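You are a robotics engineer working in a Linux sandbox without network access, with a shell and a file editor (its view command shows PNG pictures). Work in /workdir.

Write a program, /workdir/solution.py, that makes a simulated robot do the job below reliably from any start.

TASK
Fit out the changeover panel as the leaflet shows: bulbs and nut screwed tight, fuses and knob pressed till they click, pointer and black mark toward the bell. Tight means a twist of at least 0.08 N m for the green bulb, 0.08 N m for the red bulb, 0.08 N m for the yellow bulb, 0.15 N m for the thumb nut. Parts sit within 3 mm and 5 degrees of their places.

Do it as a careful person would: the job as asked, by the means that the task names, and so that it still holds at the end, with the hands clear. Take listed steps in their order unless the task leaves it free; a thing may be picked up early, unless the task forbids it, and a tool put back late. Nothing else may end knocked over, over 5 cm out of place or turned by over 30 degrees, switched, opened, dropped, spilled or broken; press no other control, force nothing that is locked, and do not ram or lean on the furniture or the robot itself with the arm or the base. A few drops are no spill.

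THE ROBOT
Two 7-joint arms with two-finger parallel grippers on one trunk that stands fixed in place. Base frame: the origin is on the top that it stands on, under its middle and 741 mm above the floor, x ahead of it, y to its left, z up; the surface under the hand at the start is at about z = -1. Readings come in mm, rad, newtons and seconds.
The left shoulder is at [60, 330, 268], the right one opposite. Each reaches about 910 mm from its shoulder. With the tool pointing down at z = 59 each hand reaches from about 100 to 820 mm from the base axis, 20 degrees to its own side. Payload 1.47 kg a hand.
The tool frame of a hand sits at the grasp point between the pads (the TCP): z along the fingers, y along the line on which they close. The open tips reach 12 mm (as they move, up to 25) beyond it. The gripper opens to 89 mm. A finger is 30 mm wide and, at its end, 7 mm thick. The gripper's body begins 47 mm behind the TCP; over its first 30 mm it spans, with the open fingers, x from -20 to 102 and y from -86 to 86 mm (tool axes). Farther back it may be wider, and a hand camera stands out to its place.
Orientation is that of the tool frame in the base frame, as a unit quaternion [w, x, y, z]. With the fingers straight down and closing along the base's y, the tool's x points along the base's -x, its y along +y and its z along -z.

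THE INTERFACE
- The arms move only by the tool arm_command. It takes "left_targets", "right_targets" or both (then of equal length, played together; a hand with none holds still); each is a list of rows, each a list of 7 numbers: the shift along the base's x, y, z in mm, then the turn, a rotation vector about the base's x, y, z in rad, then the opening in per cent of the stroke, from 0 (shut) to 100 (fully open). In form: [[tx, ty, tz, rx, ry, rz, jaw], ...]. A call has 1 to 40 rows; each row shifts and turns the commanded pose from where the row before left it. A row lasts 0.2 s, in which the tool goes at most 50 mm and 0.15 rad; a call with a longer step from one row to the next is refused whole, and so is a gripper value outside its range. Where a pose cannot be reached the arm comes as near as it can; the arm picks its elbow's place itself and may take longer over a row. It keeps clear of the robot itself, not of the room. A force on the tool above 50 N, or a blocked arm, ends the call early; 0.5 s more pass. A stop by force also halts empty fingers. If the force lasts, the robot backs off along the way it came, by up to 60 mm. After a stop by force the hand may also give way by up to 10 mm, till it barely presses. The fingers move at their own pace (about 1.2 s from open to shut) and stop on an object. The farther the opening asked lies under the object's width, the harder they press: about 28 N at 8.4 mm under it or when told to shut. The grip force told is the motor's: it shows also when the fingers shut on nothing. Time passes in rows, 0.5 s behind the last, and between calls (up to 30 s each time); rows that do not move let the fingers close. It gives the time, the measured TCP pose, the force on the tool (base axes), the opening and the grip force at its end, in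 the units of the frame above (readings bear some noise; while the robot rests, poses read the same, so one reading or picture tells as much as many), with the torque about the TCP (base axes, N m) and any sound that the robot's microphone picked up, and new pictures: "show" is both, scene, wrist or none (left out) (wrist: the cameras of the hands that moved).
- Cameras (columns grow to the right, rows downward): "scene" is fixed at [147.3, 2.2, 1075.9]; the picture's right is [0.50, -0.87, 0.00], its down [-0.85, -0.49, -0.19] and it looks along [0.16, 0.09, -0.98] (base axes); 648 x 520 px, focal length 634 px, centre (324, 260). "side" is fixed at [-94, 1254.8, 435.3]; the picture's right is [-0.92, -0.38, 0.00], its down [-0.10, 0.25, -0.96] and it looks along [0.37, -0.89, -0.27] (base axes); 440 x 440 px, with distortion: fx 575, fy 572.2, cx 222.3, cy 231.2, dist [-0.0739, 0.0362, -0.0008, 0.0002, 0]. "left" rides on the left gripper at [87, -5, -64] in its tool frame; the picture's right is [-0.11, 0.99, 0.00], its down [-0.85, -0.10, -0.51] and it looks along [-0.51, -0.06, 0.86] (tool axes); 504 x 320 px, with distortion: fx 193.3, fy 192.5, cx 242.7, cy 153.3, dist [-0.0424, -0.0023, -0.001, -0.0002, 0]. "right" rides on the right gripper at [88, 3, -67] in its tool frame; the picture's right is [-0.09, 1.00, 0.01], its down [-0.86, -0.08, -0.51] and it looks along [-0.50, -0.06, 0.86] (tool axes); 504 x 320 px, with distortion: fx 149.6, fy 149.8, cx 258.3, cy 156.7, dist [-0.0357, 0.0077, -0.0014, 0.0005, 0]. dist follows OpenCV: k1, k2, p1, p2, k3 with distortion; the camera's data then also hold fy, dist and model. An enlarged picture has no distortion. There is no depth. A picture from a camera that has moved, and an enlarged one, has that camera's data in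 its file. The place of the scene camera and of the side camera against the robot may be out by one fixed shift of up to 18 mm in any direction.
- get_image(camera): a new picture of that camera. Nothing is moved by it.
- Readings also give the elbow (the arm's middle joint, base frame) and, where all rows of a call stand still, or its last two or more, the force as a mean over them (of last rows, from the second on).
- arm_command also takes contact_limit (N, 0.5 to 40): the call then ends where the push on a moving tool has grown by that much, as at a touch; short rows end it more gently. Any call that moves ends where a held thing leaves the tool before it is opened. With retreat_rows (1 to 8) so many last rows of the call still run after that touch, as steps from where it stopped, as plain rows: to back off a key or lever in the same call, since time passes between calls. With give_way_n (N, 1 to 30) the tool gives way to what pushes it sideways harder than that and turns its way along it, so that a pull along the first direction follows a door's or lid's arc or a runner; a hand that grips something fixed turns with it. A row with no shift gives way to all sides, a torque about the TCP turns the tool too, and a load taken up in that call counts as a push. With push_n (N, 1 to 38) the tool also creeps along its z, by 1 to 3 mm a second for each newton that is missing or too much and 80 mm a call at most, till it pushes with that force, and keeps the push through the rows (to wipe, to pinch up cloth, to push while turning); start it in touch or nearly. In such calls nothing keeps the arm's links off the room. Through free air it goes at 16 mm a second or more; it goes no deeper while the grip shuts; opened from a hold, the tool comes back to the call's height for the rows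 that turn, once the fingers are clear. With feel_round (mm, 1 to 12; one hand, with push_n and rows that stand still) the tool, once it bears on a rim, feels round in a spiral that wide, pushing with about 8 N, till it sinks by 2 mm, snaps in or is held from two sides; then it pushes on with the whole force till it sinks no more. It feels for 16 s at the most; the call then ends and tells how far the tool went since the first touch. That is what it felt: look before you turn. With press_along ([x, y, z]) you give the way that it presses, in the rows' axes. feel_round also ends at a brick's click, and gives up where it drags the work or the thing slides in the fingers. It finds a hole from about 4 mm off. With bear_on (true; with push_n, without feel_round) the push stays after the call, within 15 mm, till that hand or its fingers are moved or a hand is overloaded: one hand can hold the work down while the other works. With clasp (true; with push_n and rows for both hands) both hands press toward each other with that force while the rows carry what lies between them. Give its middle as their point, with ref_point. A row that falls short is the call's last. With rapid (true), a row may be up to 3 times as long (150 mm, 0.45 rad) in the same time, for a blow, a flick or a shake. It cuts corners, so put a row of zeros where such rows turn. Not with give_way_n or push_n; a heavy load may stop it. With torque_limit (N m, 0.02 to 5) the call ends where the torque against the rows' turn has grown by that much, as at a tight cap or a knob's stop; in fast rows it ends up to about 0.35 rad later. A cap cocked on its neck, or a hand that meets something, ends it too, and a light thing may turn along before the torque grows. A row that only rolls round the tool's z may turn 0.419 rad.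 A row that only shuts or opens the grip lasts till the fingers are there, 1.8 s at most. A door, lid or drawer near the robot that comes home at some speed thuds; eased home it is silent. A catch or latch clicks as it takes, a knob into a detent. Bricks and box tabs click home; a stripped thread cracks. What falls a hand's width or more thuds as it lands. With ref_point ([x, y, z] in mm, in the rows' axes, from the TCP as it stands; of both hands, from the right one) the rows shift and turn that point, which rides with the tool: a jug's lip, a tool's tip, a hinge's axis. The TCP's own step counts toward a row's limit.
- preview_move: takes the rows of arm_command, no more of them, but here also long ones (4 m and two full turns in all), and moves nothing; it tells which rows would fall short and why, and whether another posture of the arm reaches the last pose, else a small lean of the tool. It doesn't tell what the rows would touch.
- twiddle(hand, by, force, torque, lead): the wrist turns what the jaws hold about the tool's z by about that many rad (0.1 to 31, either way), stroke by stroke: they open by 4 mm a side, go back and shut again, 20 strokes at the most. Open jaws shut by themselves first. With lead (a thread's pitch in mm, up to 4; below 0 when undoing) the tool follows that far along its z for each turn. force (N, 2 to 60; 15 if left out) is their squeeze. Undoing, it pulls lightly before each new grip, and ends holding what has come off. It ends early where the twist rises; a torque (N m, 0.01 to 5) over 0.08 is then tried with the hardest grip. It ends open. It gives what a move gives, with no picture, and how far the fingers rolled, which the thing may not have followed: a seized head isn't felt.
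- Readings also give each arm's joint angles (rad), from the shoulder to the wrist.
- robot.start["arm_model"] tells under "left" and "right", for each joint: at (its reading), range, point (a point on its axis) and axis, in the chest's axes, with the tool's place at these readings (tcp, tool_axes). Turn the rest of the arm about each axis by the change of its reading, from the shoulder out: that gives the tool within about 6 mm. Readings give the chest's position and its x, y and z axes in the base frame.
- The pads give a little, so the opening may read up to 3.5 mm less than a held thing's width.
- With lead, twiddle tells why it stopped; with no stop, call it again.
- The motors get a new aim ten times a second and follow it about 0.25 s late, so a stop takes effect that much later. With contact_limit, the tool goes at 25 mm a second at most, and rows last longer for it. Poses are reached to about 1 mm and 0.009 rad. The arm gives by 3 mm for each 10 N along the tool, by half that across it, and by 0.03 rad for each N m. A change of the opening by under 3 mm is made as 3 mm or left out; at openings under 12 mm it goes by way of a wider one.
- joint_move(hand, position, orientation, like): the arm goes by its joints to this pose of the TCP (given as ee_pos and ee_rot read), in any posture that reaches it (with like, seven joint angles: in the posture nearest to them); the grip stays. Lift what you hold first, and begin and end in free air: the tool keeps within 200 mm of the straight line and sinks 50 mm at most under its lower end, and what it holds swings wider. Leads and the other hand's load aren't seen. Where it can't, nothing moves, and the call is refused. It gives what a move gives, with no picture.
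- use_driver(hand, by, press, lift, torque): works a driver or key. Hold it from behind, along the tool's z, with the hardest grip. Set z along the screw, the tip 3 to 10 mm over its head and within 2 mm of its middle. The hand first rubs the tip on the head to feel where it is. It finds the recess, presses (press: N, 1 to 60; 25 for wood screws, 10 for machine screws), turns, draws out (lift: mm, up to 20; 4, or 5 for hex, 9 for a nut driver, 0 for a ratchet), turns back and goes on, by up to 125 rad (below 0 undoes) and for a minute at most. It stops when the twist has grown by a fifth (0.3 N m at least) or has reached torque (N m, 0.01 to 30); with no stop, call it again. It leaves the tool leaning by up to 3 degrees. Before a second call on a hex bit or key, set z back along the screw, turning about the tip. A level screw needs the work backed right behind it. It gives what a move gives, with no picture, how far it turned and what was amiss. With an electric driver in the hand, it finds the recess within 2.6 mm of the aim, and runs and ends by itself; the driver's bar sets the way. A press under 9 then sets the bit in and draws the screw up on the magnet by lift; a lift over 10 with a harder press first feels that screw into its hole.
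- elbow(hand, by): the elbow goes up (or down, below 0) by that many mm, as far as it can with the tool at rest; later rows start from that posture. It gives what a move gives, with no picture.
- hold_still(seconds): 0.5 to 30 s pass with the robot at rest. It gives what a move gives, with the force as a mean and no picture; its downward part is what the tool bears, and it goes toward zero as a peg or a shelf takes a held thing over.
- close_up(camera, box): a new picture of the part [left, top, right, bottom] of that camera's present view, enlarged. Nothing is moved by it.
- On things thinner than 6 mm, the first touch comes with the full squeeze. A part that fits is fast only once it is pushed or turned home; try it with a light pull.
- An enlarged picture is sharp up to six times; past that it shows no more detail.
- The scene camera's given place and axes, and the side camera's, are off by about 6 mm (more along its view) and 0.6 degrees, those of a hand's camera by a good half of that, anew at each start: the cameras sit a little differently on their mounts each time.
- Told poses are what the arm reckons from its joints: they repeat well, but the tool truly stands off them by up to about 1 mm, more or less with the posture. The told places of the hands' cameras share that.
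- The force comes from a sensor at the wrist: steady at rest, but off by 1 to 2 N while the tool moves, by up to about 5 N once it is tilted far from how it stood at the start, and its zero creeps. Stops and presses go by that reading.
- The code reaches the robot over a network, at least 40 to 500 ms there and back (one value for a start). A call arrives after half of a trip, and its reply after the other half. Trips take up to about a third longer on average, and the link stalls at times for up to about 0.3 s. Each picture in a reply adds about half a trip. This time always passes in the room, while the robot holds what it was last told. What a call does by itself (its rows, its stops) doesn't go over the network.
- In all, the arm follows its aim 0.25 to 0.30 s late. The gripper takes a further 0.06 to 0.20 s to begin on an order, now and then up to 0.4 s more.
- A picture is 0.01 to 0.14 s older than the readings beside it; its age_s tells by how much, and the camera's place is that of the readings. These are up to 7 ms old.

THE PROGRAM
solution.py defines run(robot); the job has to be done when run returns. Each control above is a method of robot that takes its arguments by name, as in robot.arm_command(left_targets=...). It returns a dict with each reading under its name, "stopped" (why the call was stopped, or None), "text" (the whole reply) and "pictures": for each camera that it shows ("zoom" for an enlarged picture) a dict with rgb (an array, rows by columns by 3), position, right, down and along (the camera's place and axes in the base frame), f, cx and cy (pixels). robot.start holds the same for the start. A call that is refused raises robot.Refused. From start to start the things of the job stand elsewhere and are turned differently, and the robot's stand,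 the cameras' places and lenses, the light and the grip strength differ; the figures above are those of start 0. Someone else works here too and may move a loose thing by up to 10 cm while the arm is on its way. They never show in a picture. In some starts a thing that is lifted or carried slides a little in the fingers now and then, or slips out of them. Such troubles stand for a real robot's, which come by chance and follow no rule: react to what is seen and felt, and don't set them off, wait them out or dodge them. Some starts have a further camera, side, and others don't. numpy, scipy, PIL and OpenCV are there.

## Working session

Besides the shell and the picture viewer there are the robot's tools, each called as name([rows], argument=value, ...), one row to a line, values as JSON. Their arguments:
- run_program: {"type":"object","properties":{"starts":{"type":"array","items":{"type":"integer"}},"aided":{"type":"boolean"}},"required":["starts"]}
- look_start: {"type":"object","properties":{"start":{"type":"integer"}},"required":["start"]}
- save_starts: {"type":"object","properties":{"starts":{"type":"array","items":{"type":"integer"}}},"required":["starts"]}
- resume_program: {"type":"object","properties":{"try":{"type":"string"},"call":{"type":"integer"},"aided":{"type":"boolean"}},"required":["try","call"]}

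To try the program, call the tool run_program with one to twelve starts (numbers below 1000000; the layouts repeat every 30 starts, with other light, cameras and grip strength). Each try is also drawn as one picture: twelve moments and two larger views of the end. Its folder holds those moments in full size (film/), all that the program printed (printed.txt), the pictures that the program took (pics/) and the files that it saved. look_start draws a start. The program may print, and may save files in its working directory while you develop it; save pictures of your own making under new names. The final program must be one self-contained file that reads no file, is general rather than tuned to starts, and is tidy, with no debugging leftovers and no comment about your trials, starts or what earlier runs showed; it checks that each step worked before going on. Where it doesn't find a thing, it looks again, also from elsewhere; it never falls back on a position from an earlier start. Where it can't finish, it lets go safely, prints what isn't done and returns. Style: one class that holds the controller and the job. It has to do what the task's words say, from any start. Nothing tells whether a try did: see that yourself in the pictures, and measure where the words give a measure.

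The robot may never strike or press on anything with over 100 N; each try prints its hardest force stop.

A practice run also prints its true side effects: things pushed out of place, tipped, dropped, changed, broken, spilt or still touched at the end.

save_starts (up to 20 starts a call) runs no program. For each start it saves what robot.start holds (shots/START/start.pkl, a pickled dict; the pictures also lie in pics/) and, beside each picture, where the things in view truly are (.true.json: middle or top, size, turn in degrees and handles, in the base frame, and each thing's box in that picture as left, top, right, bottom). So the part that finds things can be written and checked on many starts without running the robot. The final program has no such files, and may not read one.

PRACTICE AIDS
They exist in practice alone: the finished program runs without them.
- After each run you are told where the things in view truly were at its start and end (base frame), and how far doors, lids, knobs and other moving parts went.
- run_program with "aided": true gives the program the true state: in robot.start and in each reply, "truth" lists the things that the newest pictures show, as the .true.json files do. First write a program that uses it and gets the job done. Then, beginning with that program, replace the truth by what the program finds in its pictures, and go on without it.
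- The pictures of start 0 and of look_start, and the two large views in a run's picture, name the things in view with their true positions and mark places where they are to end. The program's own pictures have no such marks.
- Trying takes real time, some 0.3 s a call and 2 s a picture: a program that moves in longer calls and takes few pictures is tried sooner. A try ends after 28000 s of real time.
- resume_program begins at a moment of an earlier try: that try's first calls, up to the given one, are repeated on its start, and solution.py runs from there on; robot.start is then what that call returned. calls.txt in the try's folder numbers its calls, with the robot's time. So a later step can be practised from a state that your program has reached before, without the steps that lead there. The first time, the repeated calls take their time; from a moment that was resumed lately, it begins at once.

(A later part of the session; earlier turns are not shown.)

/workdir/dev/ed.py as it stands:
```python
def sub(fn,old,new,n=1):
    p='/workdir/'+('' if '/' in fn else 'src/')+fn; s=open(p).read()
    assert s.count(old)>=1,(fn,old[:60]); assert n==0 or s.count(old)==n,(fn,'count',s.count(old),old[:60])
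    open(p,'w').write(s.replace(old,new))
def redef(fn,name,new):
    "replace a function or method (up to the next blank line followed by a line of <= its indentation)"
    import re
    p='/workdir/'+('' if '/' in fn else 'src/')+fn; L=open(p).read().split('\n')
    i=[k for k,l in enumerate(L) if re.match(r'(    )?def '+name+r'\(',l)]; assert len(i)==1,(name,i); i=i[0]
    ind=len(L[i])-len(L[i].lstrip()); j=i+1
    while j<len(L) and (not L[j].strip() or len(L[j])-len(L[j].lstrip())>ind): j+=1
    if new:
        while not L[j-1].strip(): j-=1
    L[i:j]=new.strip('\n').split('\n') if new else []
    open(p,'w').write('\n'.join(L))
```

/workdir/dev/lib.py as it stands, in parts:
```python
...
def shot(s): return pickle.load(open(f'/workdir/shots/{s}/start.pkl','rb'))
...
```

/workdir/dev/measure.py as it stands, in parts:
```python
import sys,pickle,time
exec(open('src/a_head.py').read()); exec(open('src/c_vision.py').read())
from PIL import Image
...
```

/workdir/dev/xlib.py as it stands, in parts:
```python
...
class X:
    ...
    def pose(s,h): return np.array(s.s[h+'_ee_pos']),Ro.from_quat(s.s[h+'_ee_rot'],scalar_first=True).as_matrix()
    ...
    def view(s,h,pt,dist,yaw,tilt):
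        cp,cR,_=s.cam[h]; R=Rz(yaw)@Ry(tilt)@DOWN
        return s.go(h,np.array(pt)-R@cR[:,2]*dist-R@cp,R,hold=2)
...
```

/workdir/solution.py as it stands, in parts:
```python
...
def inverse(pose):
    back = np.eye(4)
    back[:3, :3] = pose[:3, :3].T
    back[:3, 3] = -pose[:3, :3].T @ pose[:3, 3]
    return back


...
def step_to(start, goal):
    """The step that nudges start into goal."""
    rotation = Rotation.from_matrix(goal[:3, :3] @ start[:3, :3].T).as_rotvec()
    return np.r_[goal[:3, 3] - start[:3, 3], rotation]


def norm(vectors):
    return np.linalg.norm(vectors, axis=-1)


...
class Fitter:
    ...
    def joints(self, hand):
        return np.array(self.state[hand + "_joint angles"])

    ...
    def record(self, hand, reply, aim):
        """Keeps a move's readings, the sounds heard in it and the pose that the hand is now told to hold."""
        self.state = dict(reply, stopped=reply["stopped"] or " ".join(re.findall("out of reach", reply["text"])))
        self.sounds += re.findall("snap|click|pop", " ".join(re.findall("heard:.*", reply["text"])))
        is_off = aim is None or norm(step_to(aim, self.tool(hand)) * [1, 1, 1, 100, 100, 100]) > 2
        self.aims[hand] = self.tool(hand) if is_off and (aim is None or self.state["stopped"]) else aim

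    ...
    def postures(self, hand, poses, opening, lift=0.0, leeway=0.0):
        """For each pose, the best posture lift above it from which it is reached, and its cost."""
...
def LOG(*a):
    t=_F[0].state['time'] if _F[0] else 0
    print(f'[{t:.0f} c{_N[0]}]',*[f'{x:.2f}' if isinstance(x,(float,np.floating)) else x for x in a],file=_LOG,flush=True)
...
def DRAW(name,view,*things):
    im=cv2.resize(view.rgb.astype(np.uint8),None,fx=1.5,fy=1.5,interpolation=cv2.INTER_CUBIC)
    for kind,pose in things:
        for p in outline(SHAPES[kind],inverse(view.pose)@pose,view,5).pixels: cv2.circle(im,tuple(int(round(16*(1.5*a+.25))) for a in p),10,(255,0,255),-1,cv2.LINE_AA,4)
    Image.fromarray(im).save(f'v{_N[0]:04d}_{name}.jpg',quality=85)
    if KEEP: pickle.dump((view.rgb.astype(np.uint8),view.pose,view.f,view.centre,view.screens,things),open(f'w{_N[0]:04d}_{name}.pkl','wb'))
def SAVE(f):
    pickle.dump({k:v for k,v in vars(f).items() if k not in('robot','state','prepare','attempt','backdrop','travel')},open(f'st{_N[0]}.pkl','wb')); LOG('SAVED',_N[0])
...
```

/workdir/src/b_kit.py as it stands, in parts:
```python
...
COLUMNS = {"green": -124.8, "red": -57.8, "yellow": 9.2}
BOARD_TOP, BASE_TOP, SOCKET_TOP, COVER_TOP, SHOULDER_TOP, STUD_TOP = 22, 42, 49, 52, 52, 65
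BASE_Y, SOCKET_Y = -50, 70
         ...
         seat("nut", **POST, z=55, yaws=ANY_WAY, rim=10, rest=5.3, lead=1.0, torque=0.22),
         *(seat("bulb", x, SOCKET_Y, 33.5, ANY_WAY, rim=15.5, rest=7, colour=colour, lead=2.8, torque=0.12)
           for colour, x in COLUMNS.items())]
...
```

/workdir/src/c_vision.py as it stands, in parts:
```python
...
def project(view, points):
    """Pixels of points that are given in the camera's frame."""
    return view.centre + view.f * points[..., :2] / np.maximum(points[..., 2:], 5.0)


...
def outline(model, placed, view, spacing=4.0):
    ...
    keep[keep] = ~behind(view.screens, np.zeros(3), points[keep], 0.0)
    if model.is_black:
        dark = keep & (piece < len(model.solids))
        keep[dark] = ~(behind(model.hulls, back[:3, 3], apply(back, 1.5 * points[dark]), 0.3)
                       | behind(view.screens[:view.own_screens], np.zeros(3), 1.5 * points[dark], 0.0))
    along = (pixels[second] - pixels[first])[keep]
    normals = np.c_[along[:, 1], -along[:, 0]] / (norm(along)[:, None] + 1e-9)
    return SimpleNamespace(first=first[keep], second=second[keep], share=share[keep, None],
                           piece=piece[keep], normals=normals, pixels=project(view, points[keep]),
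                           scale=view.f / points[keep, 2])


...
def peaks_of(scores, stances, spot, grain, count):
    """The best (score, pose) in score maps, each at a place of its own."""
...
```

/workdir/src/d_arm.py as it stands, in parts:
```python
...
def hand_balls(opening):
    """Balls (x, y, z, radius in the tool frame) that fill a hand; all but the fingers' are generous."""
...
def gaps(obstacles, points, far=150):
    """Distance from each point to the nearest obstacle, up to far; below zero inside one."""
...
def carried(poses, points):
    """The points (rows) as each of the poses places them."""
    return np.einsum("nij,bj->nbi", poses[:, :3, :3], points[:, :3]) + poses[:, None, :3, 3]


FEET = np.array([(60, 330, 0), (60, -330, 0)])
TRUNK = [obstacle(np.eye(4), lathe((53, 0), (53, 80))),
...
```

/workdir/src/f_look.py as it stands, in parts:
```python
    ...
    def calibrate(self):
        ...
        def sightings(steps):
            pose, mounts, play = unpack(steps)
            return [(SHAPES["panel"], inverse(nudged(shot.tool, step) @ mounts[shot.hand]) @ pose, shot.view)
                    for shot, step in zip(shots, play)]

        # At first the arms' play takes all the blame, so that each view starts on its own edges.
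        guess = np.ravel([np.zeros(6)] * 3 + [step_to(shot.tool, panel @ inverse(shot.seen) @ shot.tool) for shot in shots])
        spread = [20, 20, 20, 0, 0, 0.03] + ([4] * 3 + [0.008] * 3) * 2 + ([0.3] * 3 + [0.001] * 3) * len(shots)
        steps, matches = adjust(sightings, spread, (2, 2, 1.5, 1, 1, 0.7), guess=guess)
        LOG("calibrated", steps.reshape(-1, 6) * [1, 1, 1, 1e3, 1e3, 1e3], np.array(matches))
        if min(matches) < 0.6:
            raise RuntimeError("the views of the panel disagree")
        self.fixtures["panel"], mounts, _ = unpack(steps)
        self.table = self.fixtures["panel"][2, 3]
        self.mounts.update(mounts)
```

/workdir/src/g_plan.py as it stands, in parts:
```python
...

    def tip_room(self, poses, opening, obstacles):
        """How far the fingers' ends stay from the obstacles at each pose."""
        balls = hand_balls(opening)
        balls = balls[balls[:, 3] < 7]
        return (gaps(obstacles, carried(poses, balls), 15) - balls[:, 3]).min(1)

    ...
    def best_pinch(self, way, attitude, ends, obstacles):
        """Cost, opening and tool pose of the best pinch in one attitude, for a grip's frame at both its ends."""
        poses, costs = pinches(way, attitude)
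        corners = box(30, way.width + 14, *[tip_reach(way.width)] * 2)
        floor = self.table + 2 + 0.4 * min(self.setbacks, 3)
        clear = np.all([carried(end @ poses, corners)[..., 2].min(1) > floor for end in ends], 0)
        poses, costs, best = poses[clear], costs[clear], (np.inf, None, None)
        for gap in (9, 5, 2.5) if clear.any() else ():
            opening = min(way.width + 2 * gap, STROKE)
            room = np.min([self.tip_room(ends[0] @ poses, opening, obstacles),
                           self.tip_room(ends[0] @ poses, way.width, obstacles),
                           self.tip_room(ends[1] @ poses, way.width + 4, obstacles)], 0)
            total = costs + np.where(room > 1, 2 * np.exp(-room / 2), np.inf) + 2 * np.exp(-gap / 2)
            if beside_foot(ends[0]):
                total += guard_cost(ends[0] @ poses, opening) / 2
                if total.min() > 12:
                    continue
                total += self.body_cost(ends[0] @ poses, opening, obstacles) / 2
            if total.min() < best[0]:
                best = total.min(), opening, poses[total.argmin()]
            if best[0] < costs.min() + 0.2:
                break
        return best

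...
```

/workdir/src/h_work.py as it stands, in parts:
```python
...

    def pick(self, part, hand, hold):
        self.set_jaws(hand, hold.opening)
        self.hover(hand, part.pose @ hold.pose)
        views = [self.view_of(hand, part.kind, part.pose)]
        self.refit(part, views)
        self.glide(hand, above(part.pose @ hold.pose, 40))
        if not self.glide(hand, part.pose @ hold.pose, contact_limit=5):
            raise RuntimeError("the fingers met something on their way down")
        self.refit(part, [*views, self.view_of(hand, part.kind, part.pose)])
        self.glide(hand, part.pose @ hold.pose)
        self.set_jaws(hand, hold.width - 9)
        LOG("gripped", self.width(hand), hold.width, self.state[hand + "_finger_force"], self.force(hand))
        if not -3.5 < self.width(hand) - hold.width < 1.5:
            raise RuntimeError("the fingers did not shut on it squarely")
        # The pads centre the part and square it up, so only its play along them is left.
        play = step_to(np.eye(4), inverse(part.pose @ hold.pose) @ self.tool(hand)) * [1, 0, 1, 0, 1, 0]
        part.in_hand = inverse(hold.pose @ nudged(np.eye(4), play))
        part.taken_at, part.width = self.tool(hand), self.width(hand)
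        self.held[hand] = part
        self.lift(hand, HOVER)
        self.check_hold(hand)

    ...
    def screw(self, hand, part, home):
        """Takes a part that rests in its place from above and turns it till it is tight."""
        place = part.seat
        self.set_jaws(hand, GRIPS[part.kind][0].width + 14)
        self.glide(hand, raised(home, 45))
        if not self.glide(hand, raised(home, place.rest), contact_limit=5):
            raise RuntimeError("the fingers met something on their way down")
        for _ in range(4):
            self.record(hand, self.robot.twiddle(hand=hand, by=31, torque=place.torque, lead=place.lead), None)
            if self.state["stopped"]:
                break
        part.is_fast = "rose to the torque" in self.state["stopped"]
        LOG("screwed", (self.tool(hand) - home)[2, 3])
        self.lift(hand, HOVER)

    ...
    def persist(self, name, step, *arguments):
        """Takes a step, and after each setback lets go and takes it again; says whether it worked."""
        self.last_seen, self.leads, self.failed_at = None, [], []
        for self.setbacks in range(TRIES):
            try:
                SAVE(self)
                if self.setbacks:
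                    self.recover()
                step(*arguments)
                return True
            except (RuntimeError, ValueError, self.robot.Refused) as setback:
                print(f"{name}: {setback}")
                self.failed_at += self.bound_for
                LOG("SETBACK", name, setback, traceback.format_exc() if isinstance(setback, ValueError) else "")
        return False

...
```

```bash
cd /workdir && cat > /tmp/e5.py <<'E'
exec(open('/workdir/dev/ed.py').read())
sub('b_kit.py','lead=2.8, torque=0.12','lead=2.8, torque=0.2')
sub('h_work.py','''        for _ in range(4):
            self.record(hand, self.robot.twiddle(hand=hand, by=31, torque=place.torque, lead=place.lead), None)
''','''        for share in (1, 1, 1, 0.9, 0.8):  # a weak grip slips before the full torque
            self.record(hand, self.robot.twiddle(hand=hand, by=31, torque=share * place.torque, lead=place.lead), None)
''')
sub('h_work.py','except (RuntimeError, ValueError, self.robot.Refused) as setback:','except (RuntimeError, ValueError, LookupError, cv2.error, self.robot.Refused) as setback:')
sub('h_work.py','if isinstance(setback, ValueError) else','if isinstance(setback, (ValueError, LookupError, cv2.error)) else')
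E
python3 /tmp/e5.py
cat > dev/final.py <<'E'
import glob,re,ast,builtins
L=[l for f in sorted(glob.glob('/workdir/src/*.py')) for l in open(f)]
L=[l for l in L if not re.match(r'\s*\[?(LOG|DRAW|SAVE)\(',l)]
s=''.join(L); open('/workdir/solution.py','w').write(s); t=ast.parse(s)
print(len(L),'lines')
for i,l in enumerate(L):
    if len(l)>121: print('LONG',i+1,len(l),l.strip()[:150])
# unused locals / arguments / globals / methods / attributes, unknown names
loads={n.id for n in ast.walk(t) if isinstance(n,ast.Name) and isinstance(n.ctx,ast.Load)}
attrs={n.attr for n in ast.walk(t) if isinstance(n,ast.Attribute) and isinstance(n.ctx,ast.Load)}
defined=set(dir(builtins))
for n in ast.walk(t):
    if isinstance(n,(ast.FunctionDef,ast.ClassDef)): defined.add(n.name)
    if isinstance(n,ast.Name) and isinstance(n.ctx,ast.Store): defined.add(n.id)
    if isinstance(n,ast.arg): defined.add(n.arg)
    if isinstance(n,ast.alias):
        defined.add(n.asname or n.name)
        if (n.asname or n.name) not in loads: print('unused import',n.name)
    if isinstance(n,ast.Attribute) and isinstance(n.ctx,ast.Store) and n.attr not in attrs: print('unused attr',n.attr)
    if isinstance(n,ast.Call) and getattr(n.func,'id','')=='SimpleNamespace':
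        for k in n.keywords:
            if k.arg not in attrs: print('unused field',k.arg)
    if isinstance(n,ast.FunctionDef):
        if n.name not in loads|attrs and n.name not in('run','__init__'): print('unused def',n.name)
        ld={m.id for m in ast.walk(n) if isinstance(m,ast.Name) and isinstance(m.ctx,ast.Load)}
        for m in ast.walk(n):
            nm=m.id if isinstance(m,ast.Name) and isinstance(m.ctx,ast.Store) else m.arg if isinstance(m,ast.arg) else None
            if nm and nm not in ld and nm!='_': print('unused local',n.name,nm)
for n in t.body:
    if isinstance(n,ast.Assign):
        for m in ast.walk(n.targets[0]):
            if isinstance(m,ast.Name) and m.id not in loads: print('unused global',m.id)
print('unknown',loads-defined)
E
python3 dev/final.py; grep -n "#" solution.py | grep -v -- "-----" | cut -c1-170
```

```text
1884 lines
LONG 589 122 guesses += [peak for one, pose in zip(scores, poses[kept]) for peak in peaks_of(one[None], [pose], spot, 2.0, 2)]
LONG 1236 125 guess = np.ravel([np.zeros(6)] * 3 + [step_to(shot.tool, panel @ inverse(shot.seen) @ shot.tool) for shot in shots])
LONG 1724 124 costs += crowding + 0.15 * norm(postures - self.joints(hand)) + 0.5 * bool(place.lead) * np.abs(postures[:, 6])
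unused local tip_room self
unused field piece
unused global COVER_TOP
unknown {'setback'}
116:# The panel's frame: origin under its middle, y from the fuses toward the lamps and the bell.
143:    return shape(solids, marks, [box(331.5, 221.5, 0, 4)])  # the board's lower edge is lost in its shadow
147:# Each part's frame: origin under its middle and z up, as it sits on the panel.
165:                  [lathe((28.1, 0), sides=48), *[lathe((3.2, 20))] * 6]),  # its hole shows far better than its rim
171:# Points of each part and the colour that shows there; a bulb's glass has the bulb's own colour.
616:# Balls that fill the right arm's links, which the left arm mirrors:
617:# (joints before the link, x, y, z from the shoulder at zero angles, radius).
846:PARKED = np.array([-2.85, 0.15, 1.75, 2.13, -0.15, 1.08, -1.8])  # hand, elbow and shoulder all turned outward
849:GIVE = 0.3  # mm by which the arm yields sideways to each newton
980:        cost += 2 * ((wrists[:, 0] < 0) & (np.abs(wrists[:, 1]) < FEET[0, 1]))  # the way past the mast is narrow
1235:        # At first the arms' play takes all the blame, so that each view starts on its own edges.
1296:        changed = ((lighter > 0.22) | (darker > 0.11)).any(2).astype(np.float32)  # a lifted shadow is no change
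1520:        is_gong = part.kind == "gong"  # it cannot rest on its side, and is turned over in one go
1575:        # The pads centre the part and square it up, so only its play along them is left.
1761:        for share in (1, 1, 1, 0.9, 0.8):  # a weak grip slips before the full torque
```

```bash
cd /workdir && cat > /tmp/e6.py <<'E'
exec(open('/workdir/dev/ed.py').read())
sub('c_vision.py','''        guesses += [peak for one, pose in zip(scores, poses[kept]) for peak in peaks_of(one[None], [pose], spot, 2.0, 2)]
''','''        for one, pose in zip(scores, poses[kept]):
            guesses += peaks_of(one[None], [pose], spot, 2.0, 2)
''')
sub('f_look.py','''        guess = np.ravel([np.zeros(6)] * 3 + [step_to(shot.tool, panel @ inverse(shot.seen) @ shot.tool) for shot in shots])
''','''        guess = [np.zeros(6)] * 3 + [step_to(shot.tool, panel @ inverse(shot.seen) @ shot.tool) for shot in shots]
''')
sub('f_look.py','guess=guess)','guess=np.ravel(guess))')
sub('h_work.py','''            costs += crowding + 0.15 * norm(postures - self.joints(hand)) + 0.5 * bool(place.lead) * np.abs(postures[:, 6])
''','''            costs += crowding + 0.15 * norm(postures - self.joints(hand))
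            costs += 0.5 * bool(place.lead) * np.abs(postures[:, 6])  # screwing needs room for the wrist to roll
''')
redef('g_plan.py','tip_room','')
sub('g_plan.py','self.tip_room(','tip_room(',0)
sub('d_arm.py','''FEET = np.array(''','''def tip_room(poses, opening, obstacles):
    """How far the fingers' ends stay from the obstacles at each pose."""
    balls = hand_balls(opening)
    balls = balls[balls[:, 3] < 7]
    return (gaps(obstacles, carried(poses, balls), 15) - balls[:, 3]).min(1)


FEET = np.array(''')
sub('c_vision.py','''                           piece=piece[keep], normals=normals, pixels=project(view, points[keep]),
                           scale=view.f / points[keep, 2])''','''                           normals=normals, pixels=project(view, points[keep]), scale=view.f / points[keep, 2])''')
sub('b_kit.py','BOARD_TOP, BASE_TOP, SOCKET_TOP, COVER_TOP, SHOULDER_TOP, STUD_TOP = 22, 42, 49, 52, 52, 65','BOARD_TOP, BASE_TOP, SOCKET_TOP, SHOULDER_TOP, STUD_TOP = 22, 42, 49, 52, 65')
sub('h_work.py','''    def pick(self, part, hand, hold):
''','''    def pick(self, part, hand, hold):
        """Takes a part up, with a look at it from above, another before the fingers shut, and one after."""
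''')
E
python3 /tmp/e6.py; python3 dev/final.py; python3 -m py_compile solution.py; grep -c "LOG\|DRAW\|SAVE\|traceback\|open(" solution.py; cp solution.py dev/final_v1.py
```

```text
1887 lines
unknown {'setback'}
0
```

run_program(starts=[20,21,22,23,24,25,26,27,28,29])

```text
start 20: the program ran to its end; ended at 1094 s after 437 calls; force stops 0; side effects: none; picture: runs/044_start20/film.png
truly, at the start (base frame, mm): changeover panel middle [335.0, -55.0, 32.0], turned -75.0 degrees; switch cover middle [403.0, -454.0, 14.0], turned -90.0 degrees; bell gong middle [320.0, -290.0, 9.0], turned 81.0 degrees; green bulb middle [130.0, 9.0, 13.0], turned 66.0 degrees; red bulb middle [235.0, 384.0, 13.0], turned 167.0 degrees; yellow bulb middle [138.0, -156.0, 13.0], turned -151.0 degrees; porcelain fuse middle [448.0, 131.0, 10.0], turned 10.0 degrees; porcelain fuse middle [361.0, 365.0, 10.0], turned 23.0 degrees; porcelain fuse middle [53.0, 94.0, 10.0], turned -7.0 degrees; pointer knob middle [455.0, -296.0, 10.0], turned 64.0 degrees; thumb nut middle [328.0, -380.0, 6.0], turned 173.0 degrees; leaflet middle [647.0, -80.0, 132.0], turned -75.0 degrees; bulb block middle [270.0, 179.0, 11.0], turned -92.0 degrees; grooved block middle [242.0, 273.0, 9.0], turned -97.0 degrees
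truly, at the end (base frame, mm): changeover panel middle [334.0, -55.0, 32.0], turned -75.0 degrees; switch cover middle [313.0, -172.0, 36.0], turned -75.0 degrees; bell gong middle [423.0, -143.0, 44.0], turned 111.0 degrees; green bulb middle [370.0, 84.0, 63.0], turned -134.0 degrees; red bulb middle [387.0, 19.0, 63.0], turned 152.0 degrees; yellow bulb middle [404.0, -46.0, 63.0], turned 135.0 degrees; porcelain fuse middle [288.0, -76.0, 47.0], turned -75.0 degrees; porcelain fuse middle [254.0, 53.0, 47.0], turned -76.0 degrees; porcelain fuse middle [271.0, -11.0, 48.0], turned 105.0 degrees; pointer knob middle [314.0, -172.0, 63.0], turned -75.0 degrees; thumb nut middle [423.0, -143.0, 61.0], turned -105.0 degrees; istikan tea glass middle [506.0, 546.0, 45.0], turned -98.0 degrees; blue-rimmed tea saucer middle [506.0, 546.0, 9.0], turned -111.0 degrees
The panel is fitted out.

start 21: the program ran to its end; ended at 1051 s after 468 calls; force stops 0; side effects: none; picture: runs/044_start21/film.png
truly, at the start (base frame, mm): changeover panel middle [419.0, -221.0, 32.0], turned 99.0 degrees; switch cover middle [209.0, -525.0, 14.0], turned 171.0 degrees; bell gong middle [648.0, -348.0, 9.0], turned -134.0 degrees; green bulb middle [156.0, -97.0, 13.0], turned 130.0 degrees; red bulb middle [141.0, -5.0, 13.0], turned -157.0 degrees; yellow bulb middle [173.0, 200.0, 13.0], turned -119.0 degrees; porcelain fuse middle [114.0, 77.0, 10.0], turned -101.0 degrees; porcelain fuse middle [242.0, 258.0, 10.0], turned -6.0 degrees; porcelain fuse middle [54.0, 170.0, 10.0], turned 125.0 degrees; pointer knob middle [398.0, -478.0, 10.0], turned 45.0 degrees; thumb nut middle [222.0, -250.0, 6.0], turned -133.0 degrees; bulb block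 middle [329.0, 55.0, 11.0], turned -78.0 degrees; leaflet middle [640.0, -26.0, 132.0], turned -80.0 degrees; grooved block middle [289.0, 167.0, 9.0], turned -58.0 degrees
truly, at the end (base frame, mm): changeover panel middle [418.0, -221.0, 32.0], turned 99.0 degrees; switch cover middle [450.0, -107.0, 36.0], turned 99.0 degrees; bell gong middle [339.0, -124.0, 44.0], turned -47.0 degrees; green bulb middle [369.0, -355.0, 63.0], turned -62.0 degrees; red bulb middle [358.0, -289.0, 63.0], turned -33.0 degrees; yellow bulb middle [348.0, -223.0, 63.0], turned -50.0 degrees; porcelain fuse middle [467.0, -204.0, 47.0], turned 99.0 degrees; porcelain fuse middle [488.0, -336.0, 47.0], turned -81.0 degrees; porcelain fuse middle [477.0, -270.0, 47.0], turned -81.0 degrees; pointer knob middle [450.0, -107.0, 63.0], turned 99.0 degrees; thumb nut middle [338.0, -124.0, 61.0], turned -103.0 degrees; tomato paste tin middle [485.0, 775.0, 57.0], turned -64.0 degrees; scrap tray middle [62.0, 912.0, 10.0], turned -77.0 degrees
The panel is fitted out.

start 22: the program ran to its end; ended at 1161 s after 481 calls; force stops 0; side effects: none; picture: runs/044_start22/film.png
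truly, at the start (base frame, mm): changeover panel middle [278.0, 182.0, 24.0], turned -99.0 degrees; switch cover middle [324.0, -162.0, 6.0], turned -67.0 degrees; bell gong middle [486.0, 268.0, 1.0], turned -176.0 degrees; green bulb middle [70.0, 416.0, 5.0], turned 62.0 degrees; red bulb middle [442.0, 619.0, 5.0], turned 178.0 degrees; yellow bulb middle [158.0, 461.0, 5.0], turned 69.0 degrees; porcelain fuse middle [494.0, 353.0, 2.0], turned 26.0 degrees; porcelain fuse middle [415.0, 372.0, 2.0], turned 54.0 degrees; porcelain fuse middle [300.0, 639.0, 2.0], turned 151.0 degrees; pointer knob middle [93.0, -26.0, 2.0], turned -62.0 degrees; thumb nut middle [205.0, -55.0, -2.0], turned 81.0 degrees; leaflet middle [649.0, 206.0, 124.0], turned -93.0 degrees
truly, at the end (base frame, mm): changeover panel middle [278.0, 182.0, 24.0], turned -99.0 degrees; switch cover middle [211.0, 84.0, 28.0], turned -99.0 degrees; bell gong middle [324.0, 65.0, 36.0], turned -154.0 degrees; green bulb middle [368.0, 294.0, 55.0], turned -90.0 degrees; red bulb middle [357.0, 228.0, 55.0], turned -179.0 degrees; yellow bulb middle [346.0, 161.0, 55.0], turned 112.0 degrees; porcelain fuse middle [227.0, 181.0, 39.0], turned -99.0 degrees; porcelain fuse middle [238.0, 247.0, 39.0], turned 81.0 degrees; porcelain fuse middle [249.0, 313.0, 39.0], turned 81.0 degrees; pointer knob middle [212.0, 83.0, 55.0], turned -99.0 degrees; thumb nut middle [324.0, 65.0, 53.0], turned 135.0 degrees; grooved block middle [356.0, 545.0, 1.0], turned -96.0 degrees; bulb block middle [388.0, 468.0, 3.0], turned -93.0 degrees
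The panel is fitted out.

start 23: the program ran to its end; ended at 1300 s after 518 calls; force stops 0; side effects: none; picture: runs/044_start23/film.png
truly, at the start (base frame, mm): changeover panel middle [325.0, -123.0, 26.0], turned -90.0 degrees; switch cover middle [183.0, -419.0, 8.0], turned -19.0 degrees; bell gong middle [462.0, -412.0, 3.0], turned -122.0 degrees; green bulb middle [83.0, 22.0, 7.0], turned 167.0 degrees; red bulb middle [461.0, 85.0, 7.0], turned 145.0 degrees; yellow bulb middle [119.0, -91.0, 7.0], turned 121.0 degrees; porcelain fuse middle [294.0, 281.0, 4.0], turned -56.0 degrees; porcelain fuse middle [543.0, 161.0, 4.0], turned -131.0 degrees; porcelain fuse middle [43.0, 116.0, 4.0], turned 52.0 degrees; pointer knob middle [451.0, -339.0, 4.0], turned -82.0 degrees; thumb nut middle [280.0, -438.0, 0.0], turned 8.0 degrees; bulb block middle [319.0, 96.0, 5.0], turned -89.0 degrees; grooved block middle [311.0, 206.0, 3.0], turned -87.0 degrees; leaflet middle [611.0, -117.0, 126.0], turned -87.0 degrees; broad beans tin middle [646.0, -696.0, 47.0], turned -44.0 degrees
truly, at the end (base frame, mm): changeover panel middle [325.0, -123.0, 26.0], turned -90.0 degrees; switch cover middle [275.0, -232.0, 30.0], turned -90.0 degrees; bell gong middle [389.0, -230.0, 38.0], turned -106.0 degrees; green bulb middle [394.0, 2.0, 57.0], turned -121.0 degrees; red bulb middle [394.0, -65.0, 57.0], turned 124.0 degrees; yellow bulb middle [395.0, -132.0, 57.0], turned 132.0 degrees; porcelain fuse middle [274.0, 2.0, 41.0], turned 91.0 degrees; porcelain fuse middle [275.0, -132.0, 41.0], turned -90.0 degrees; porcelain fuse middle [275.0, -65.0, 41.0], turned 90.0 degrees; pointer knob middle [276.0, -231.0, 57.0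], turned -89.0 degrees; thumb nut middle [389.0, -231.0, 55.0], turned 15.0 degrees; broad beans tin middle [646.0, -696.0, 47.0], turned -44.0 degrees; tomato paste tin middle [659.0, 769.0, 51.0], turned -75.0 degrees
nut: stopped (right hand): the held thing left the tool; the commanded pose is now the measured one
The panel is fitted out.

start 24: the program ran to its end; ended at 774 s after 467 calls; force stops 0; side effects: none; picture: runs/044_start24/film.png
truly, at the start (base frame, mm): changeover panel middle [618.0, -900.0, 31.0], turned -147.0 degrees; switch cover middle [435.0, -783.0, 14.0], turned -85.0 degrees; bell gong middle [333.0, -633.0, 9.0], turned -69.0 degrees; green bulb middle [833.0, -1010.0, 13.0], turned -70.0 degrees; red bulb middle [609.0, -1240.0, 13.0], turned 49.0 degrees; yellow bulb middle [826.0, -1097.0, 13.0], turned 148.0 degrees; porcelain fuse middle [873.0, -1268.0, 10.0], turned 105.0 degrees; porcelain fuse middle [660.0, -1367.0, 10.0], turned -128.0 degrees; porcelain fuse middle [939.0, -1054.0, 10.0], turned -33.0 degrees; pointer knob middle [546.0, -744.0, 9.0], turned 83.0 degrees; thumb nut middle [363.0, -788.0, 6.0], turned -98.0 degrees; broad beans tin middle [6.0, -662.0, 53.0], turned 134.0 degrees
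truly, at the end (base frame, mm): changeover panel middle [618.0, -900.0, 31.0], turned -147.0 degrees; switch cover middle [435.0, -783.0, 14.0], turned -85.0 degrees; bell gong middle [333.0, -633.0, 9.0], turned -69.0 degrees; green bulb middle [833.0, -1010.0, 13.0], turned -70.0 degrees; red bulb middle [609.0, -1240.0, 13.0], turned 49.0 degrees; yellow bulb middle [826.0, -1097.0, 13.0], turned 148.0 degrees; porcelain fuse middle [873.0, -1268.0, 10.0], turned 105.0 degrees; porcelain fuse middle [660.0, -1367.0, 10.0], turned -128.0 degrees; porcelain fuse middle [939.0, -1054.0, 10.0], turned -33.0 degrees; pointer knob middle [546.0, -744.0, 9.0], turned 83.0 degrees; thumb nut middle [363.0, -788.0, 6.0], turned -98.0 degrees; broad beans tin middle [6.0, -662.0, 53.0], turned 134.0 degrees; leaflet middle [345.0, -1041.0, 131.0], turned 120.0 degrees
finding the panel: the hands' cameras do not find the panel
finding the panel: it is nowhere to be seen
finding the panel: the hands' cameras do not find the panel
finding the panel: it is nowhere to be seen
finding the panel: it is nowhere to be seen
finding the panel: the hands' cameras do not find the panel
finding the panel: the hands' cameras do not find the panel
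finding the panel: the hands' cameras do not find the panel
Not done: finding the panel, fuse, fuse, fuse, cover, knob, gong, nut, green bulb, red bulb, yellow bulb, the final check

start 25: the program ran to its end; ended at 1091 s after 450 calls; force stops 0; side effects: none; picture: runs/044_start25/film.png
truly, at the start (base frame, mm): changeover panel middle [385.0, -133.0, 27.0], turned -75.0 degrees; switch cover middle [479.0, -539.0, 9.0], turned 83.0 degrees; bell gong middle [289.0, -470.0, 4.0], turned -153.0 degrees; green bulb middle [184.0, -36.0, 8.0], turned 6.0 degrees; red bulb middle [55.0, 138.0, 8.0], turned 141.0 degrees; yellow bulb middle [105.0, -20.0, 8.0], turned 63.0 degrees; porcelain fuse middle [395.0, 267.0, 5.0], turned -16.0 degrees; porcelain fuse middle [266.0, 223.0, 5.0], turned 73.0 degrees; porcelain fuse middle [208.0, -110.0, 5.0], turned 102.0 degrees; pointer knob middle [417.0, -336.0, 5.0], turned 46.0 degrees; thumb nut middle [262.0, -317.0, 1.0], turned -11.0 degrees; bulb block middle [296.0, 64.0, 6.0], turned -76.0 degrees; leaflet middle [642.0, -14.0, 127.0], turned -70.0 degrees; grooved block middle [276.0, 146.0, 4.0], turned -76.0 degrees
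truly, at the end (base frame, mm): changeover panel middle [385.0, -133.0, 27.0], turned -75.0 degrees; switch cover middle [365.0, -250.0, 31.0], turned -75.0 degrees; bell gong middle [476.0, -220.0, 39.0], turned -108.0 degrees; green bulb middle [420.0, 6.0, 58.0], turned -48.0 degrees; red bulb middle [437.0, -58.0, 58.0], turned 118.0 degrees; yellow bulb middle [455.0, -123.0, 58.0], turned 153.0 degrees; porcelain fuse middle [339.0, -155.0, 42.0], turned -75.0 degrees; porcelain fuse middle [322.0, -90.0, 42.0], turned 105.0 degrees; porcelain fuse middle [304.0, -25.0, 42.0], turned 105.0 degrees; pointer knob middle [367.0, -250.0, 58.0], turned -75.0 degrees; thumb nut middle [476.0, -220.0, 56.0], turned -67.0 degrees; tomato paste tin middle [482.0, 794.0, 52.0], turned -63.0 degrees; scrap tray middle [58.0, 927.0, 5.0], turned -76.0 degrees
The panel is fitted out.

start 26: the program ran to its end; ended at 1216 s after 502 calls; force stops 0; side effects: none; picture: runs/044_start26/film.png
truly, at the start (base frame, mm): changeover panel middle [271.0, -114.0, 28.0], turned -81.0 degrees; switch cover middle [464.0, -216.0, 10.0], turned -147.0 degrees; bell gong middle [340.0, -445.0, 5.0], turned 77.0 degrees; green bulb middle [46.0, 229.0, 9.0], turned 109.0 degrees; red bulb middle [54.0, -164.0, 9.0], turned -88.0 degrees; yellow bulb middle [422.0, -64.0, 9.0], turned 43.0 degrees; porcelain fuse middle [424.0, 222.0, 6.0], turned -50.0 degrees; porcelain fuse middle [181.0, 284.0, 6.0], turned 170.0 degrees; porcelain fuse middle [253.0, 291.0, 6.0], turned -70.0 degrees; pointer knob middle [189.0, -343.0, 6.0], turned -11.0 degrees; thumb nut middle [334.0, -315.0, 2.0], turned 97.0 degrees; leaflet middle [587.0, -84.0, 128.0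], turned -77.0 degrees; bulb block middle [236.0, 118.0, 7.0], turned -81.0 degrees; grooved block middle [237.0, 213.0, 5.0], turned -86.0 degrees
truly, at the end (base frame, mm): changeover panel middle [271.0, -114.0, 28.0], turned -81.0 degrees; switch cover middle [239.0, -229.0, 32.0], turned -81.0 degrees; bell gong middle [351.0, -211.0, 40.0], turned 68.0 degrees; green bulb middle [322.0, 20.0, 59.0], turned -162.0 degrees; red bulb middle [332.0, -46.0, 59.0], turned 145.0 degrees; yellow bulb middle [342.0, -112.0, 59.0], turned 144.0 degrees; porcelain fuse middle [213.0, -64.0, 43.0], turned 99.0 degrees; porcelain fuse middle [223.0, -131.0, 43.0], turned -81.0 degrees; porcelain fuse middle [203.0, 2.0, 44.0], turned 99.0 degrees; pointer knob middle [239.0, -228.0, 59.0], turned -82.0 degrees; thumb nut middle [351.0, -211.0, 57.0], turned 97.0 degrees; tomato paste tin middle [486.0, 829.0, 53.0], turned -68.0 degrees; scrap tray middle [76.0, 999.0, 6.0], turned -81.0 degrees; istikan tea glass middle [455.0, 416.0, 41.0], turned -90.0 degrees; blue-rimmed tea saucer middle [455.0, 416.0, 5.0], turned -103.0 degrees
fuse: it does not lie as it was thought to
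The panel is fitted out.

start 27: the program ran to its end; ended at 1293 s after 469 calls; force stops 0; side effects: none; picture: runs/044_start27/film.png
truly, at the start (base frame, mm): changeover panel middle [360.0, 213.0, 25.0], turned -22.0 degrees; switch cover middle [361.0, -43.0, 8.0], turned -27.0 degrees; bell gong middle [340.0, -188.0, 3.0], turned -127.0 degrees; green bulb middle [582.0, 373.0, 7.0], turned 26.0 degrees; red bulb middle [336.0, 581.0, 7.0], turned -5.0 degrees; yellow bulb middle [154.0, 418.0, 7.0], turned -178.0 degrees; porcelain fuse middle [563.0, 572.0, 4.0], turned 138.0 degrees; porcelain fuse middle [254.0, 593.0, 4.0], turned -122.0 degrees; porcelain fuse middle [647.0, 439.0, 4.0], turned -106.0 degrees; pointer knob middle [213.0, -62.0, 3.0], turned 124.0 degrees; thumb nut middle [270.0, 65.0, 0.0], turned 45.0 degrees; leaflet middle [660.0, 73.0, 126.0], turned -100.0 degrees
truly, at the end (base frame, mm): changeover panel middle [361.0, 213.0, 25.0], turned -23.0 degrees; switch cover middle [441.0, 126.0, 30.0], turned -23.0 degrees; bell gong middle [485.0, 231.0, 38.0], turned -135.0 degrees; green bulb middle [273.0, 326.0, 57.0], turned 173.0 degrees; red bulb middle [334.0, 300.0, 57.0], turned -168.0 degrees; yellow bulb middle [396.0, 275.0, 57.0], turned 172.0 degrees; porcelain fuse middle [226.0, 215.0, 41.0], turned -22.0 degrees; porcelain fuse middle [350.0, 164.0, 41.0], turned -23.0 degrees; porcelain fuse middle [288.0, 189.0, 42.0], turned -23.0 degrees; pointer knob middle [442.0, 127.0, 56.0], turned -23.0 degrees; thumb nut middle [485.0, 231.0, 55.0], turned -32.0 degrees; grooved block middle [480.0, 501.0, 2.0], turned -117.0 degrees; bulb block middle [426.0, 383.0, 5.0], turned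 -114.0 degrees
The panel is fitted out.

start 28: the program ran to its end; ended at 2202 s after 1057 calls; force stops 0; side effects: none; picture: runs/044_start28/film.png
truly, at the start (base frame, mm): changeover panel middle [238.0, -66.0, 23.0], turned -174.0 degrees; switch cover middle [269.0, -445.0, 6.0], turned 73.0 degrees; bell gong middle [377.0, -276.0, 1.0], turned 119.0 degrees; green bulb middle [398.0, 343.0, 5.0], turned 48.0 degrees; red bulb middle [87.0, 234.0, 5.0], turned -59.0 degrees; yellow bulb middle [224.0, 305.0, 5.0], turned -24.0 degrees; porcelain fuse middle [218.0, 218.0, 16.0], turned 97.0 degrees; porcelain fuse middle [79.0, 110.0, 2.0], turned 88.0 degrees; porcelain fuse middle [500.0, 260.0, 2.0], turned 17.0 degrees; pointer knob middle [493.0, -205.0, 1.0], turned -105.0 degrees; thumb nut middle [367.0, -367.0, -2.0], turned -93.0 degrees; leaflet middle [628.0, -59.0, 124.0], turned -84.0 degrees; bulb block middle [289.0, 146.0, 3.0], turned -77.0 degrees; grooved block middle [293.0, 227.0, 0.0], turned -83.0 degrees
truly, at the end (base frame, mm): changeover panel middle [238.0, -66.0, 23.0], turned -174.0 degrees; switch cover middle [269.0, -445.0, 6.0], turned 73.0 degrees; bell gong middle [377.0, -276.0, 1.0], turned 119.0 degrees; green bulb middle [398.0, 343.0, 5.0], turned 48.0 degrees; red bulb middle [87.0, 234.0, 5.0], turned -59.0 degrees; yellow bulb middle [224.0, 305.0, 5.0], turned -24.0 degrees; porcelain fuse middle [218.0, 218.0, 16.0], turned 97.0 degrees; porcelain fuse middle [356.0, -3.0, 39.0], turned 6.0 degrees; porcelain fuse middle [290.0, -11.0, 39.0], turned 6.0 degrees; pointer knob middle [493.0, -205.0, 1.0], turned -105.0 degrees; thumb nut middle [367.0, -367.0, -2.0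], turned -93.0 degrees; scrap tray middle [209.0, 1041.0, 2.0], turned -85.0 degrees; tomato paste tin middle [610.0, 848.0, 48.0], turned -71.0 degrees
fuse: it does not lie as it was thought to
fuse: it is nowhere to be seen
fuse: it is nowhere to be seen
fuse: it is nowhere to be seen
fuse: it is nowhere to be seen
fuse: it is nowhere to be seen
fuse: it is nowhere to be seen
fuse: it is nowhere to be seen
fuse: it is nowhere to be seen
Not done: fuse, cover, knob, gong, nut, green bulb, red bulb, yellow bulb, the final check

start 29: the program ran to its end; ended at 1200 s after 475 calls; force stops 0; side effects: none; picture: runs/044_start29/film.png
truly, at the start (base frame, mm): changeover panel middle [338.0, -81.0, 27.0], turned -95.0 degrees; switch cover middle [214.0, -419.0, 9.0], turned 70.0 degrees; bell gong middle [518.0, -388.0, 4.0], turned 103.0 degrees; green bulb middle [123.0, -48.0, 8.0], turned 177.0 degrees; red bulb middle [186.0, 80.0, 8.0], turned 35.0 degrees; yellow bulb middle [554.0, 122.0, 8.0], turned 173.0 degrees; porcelain fuse middle [256.0, 368.0, 5.0], turned 8.0 degrees; porcelain fuse middle [518.0, 25.0, 5.0], turned -110.0 degrees; porcelain fuse middle [391.0, 366.0, 5.0], turned -44.0 degrees; pointer knob middle [254.0, -309.0, 5.0], turned 33.0 degrees; thumb nut middle [117.0, -222.0, 1.0], turned 37.0 degrees; bulb block middle [358.0, 153.0, 6.0], turned -87.0 degrees; grooved block middle [389.0, 263.0, 4.0], turned -94.0 degrees; leaflet middle [676.0, -42.0, 127.0], turned -97.0 degrees; istikan tea glass middle [669.0, 425.0, 40.0], turned -105.0 degrees
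truly, at the end (base frame, mm): changeover panel middle [338.0, -81.0, 27.0], turned -95.0 degrees; switch cover middle [277.0, -183.0, 31.0], turned -95.0 degrees; bell gong middle [391.0, -194.0, 39.0], turned 139.0 degrees; green bulb middle [419.0, 37.0, 58.0], turned -68.0 degrees; red bulb middle [413.0, -30.0, 58.0], turned 140.0 degrees; yellow bulb middle [406.0, -96.0, 58.0], turned 102.0 degrees; porcelain fuse middle [293.0, -18.0, 42.0], turned 85.0 degrees; porcelain fuse middle [300.0, 48.0, 42.0], turned 85.0 degrees; porcelain fuse middle [287.0, -85.0, 42.0], turned -95.0 degrees; pointer knob middle [279.0, -184.0, 58.0], turned -95.0 degrees; thumb nut middle [391.0, -194.0, 56.0], turned 6.0 degrees; broad beans tin middle [637.0, -607.0, 48.0], turned -43.0 degrees
fuse: it slipped out of the fingers
The panel is fitted out.
```

```bash
cd /workdir && ls && ls runs | tail -15 && wc -l src/*.py
```

```text
__pycache__
build.sh
dev
pics
runs
shots
solution.py
src
start0
survey.py
041_start70
041_start71
041_start79
042_start69
043_start69
044_start20
044_start21
044_start22
044_start23
044_start24
044_start25
044_start26
044_start27
044_start28
044_start29
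   112 src/a_head.py
   168 src/b_kit.py
   332 src/c_vision.py
   237 src/d_arm.py
   251 src/e_motion.py
   158 src/f_look.py
   299 src/g_plan.py
   366 src/h_work.py
  1923 total
```

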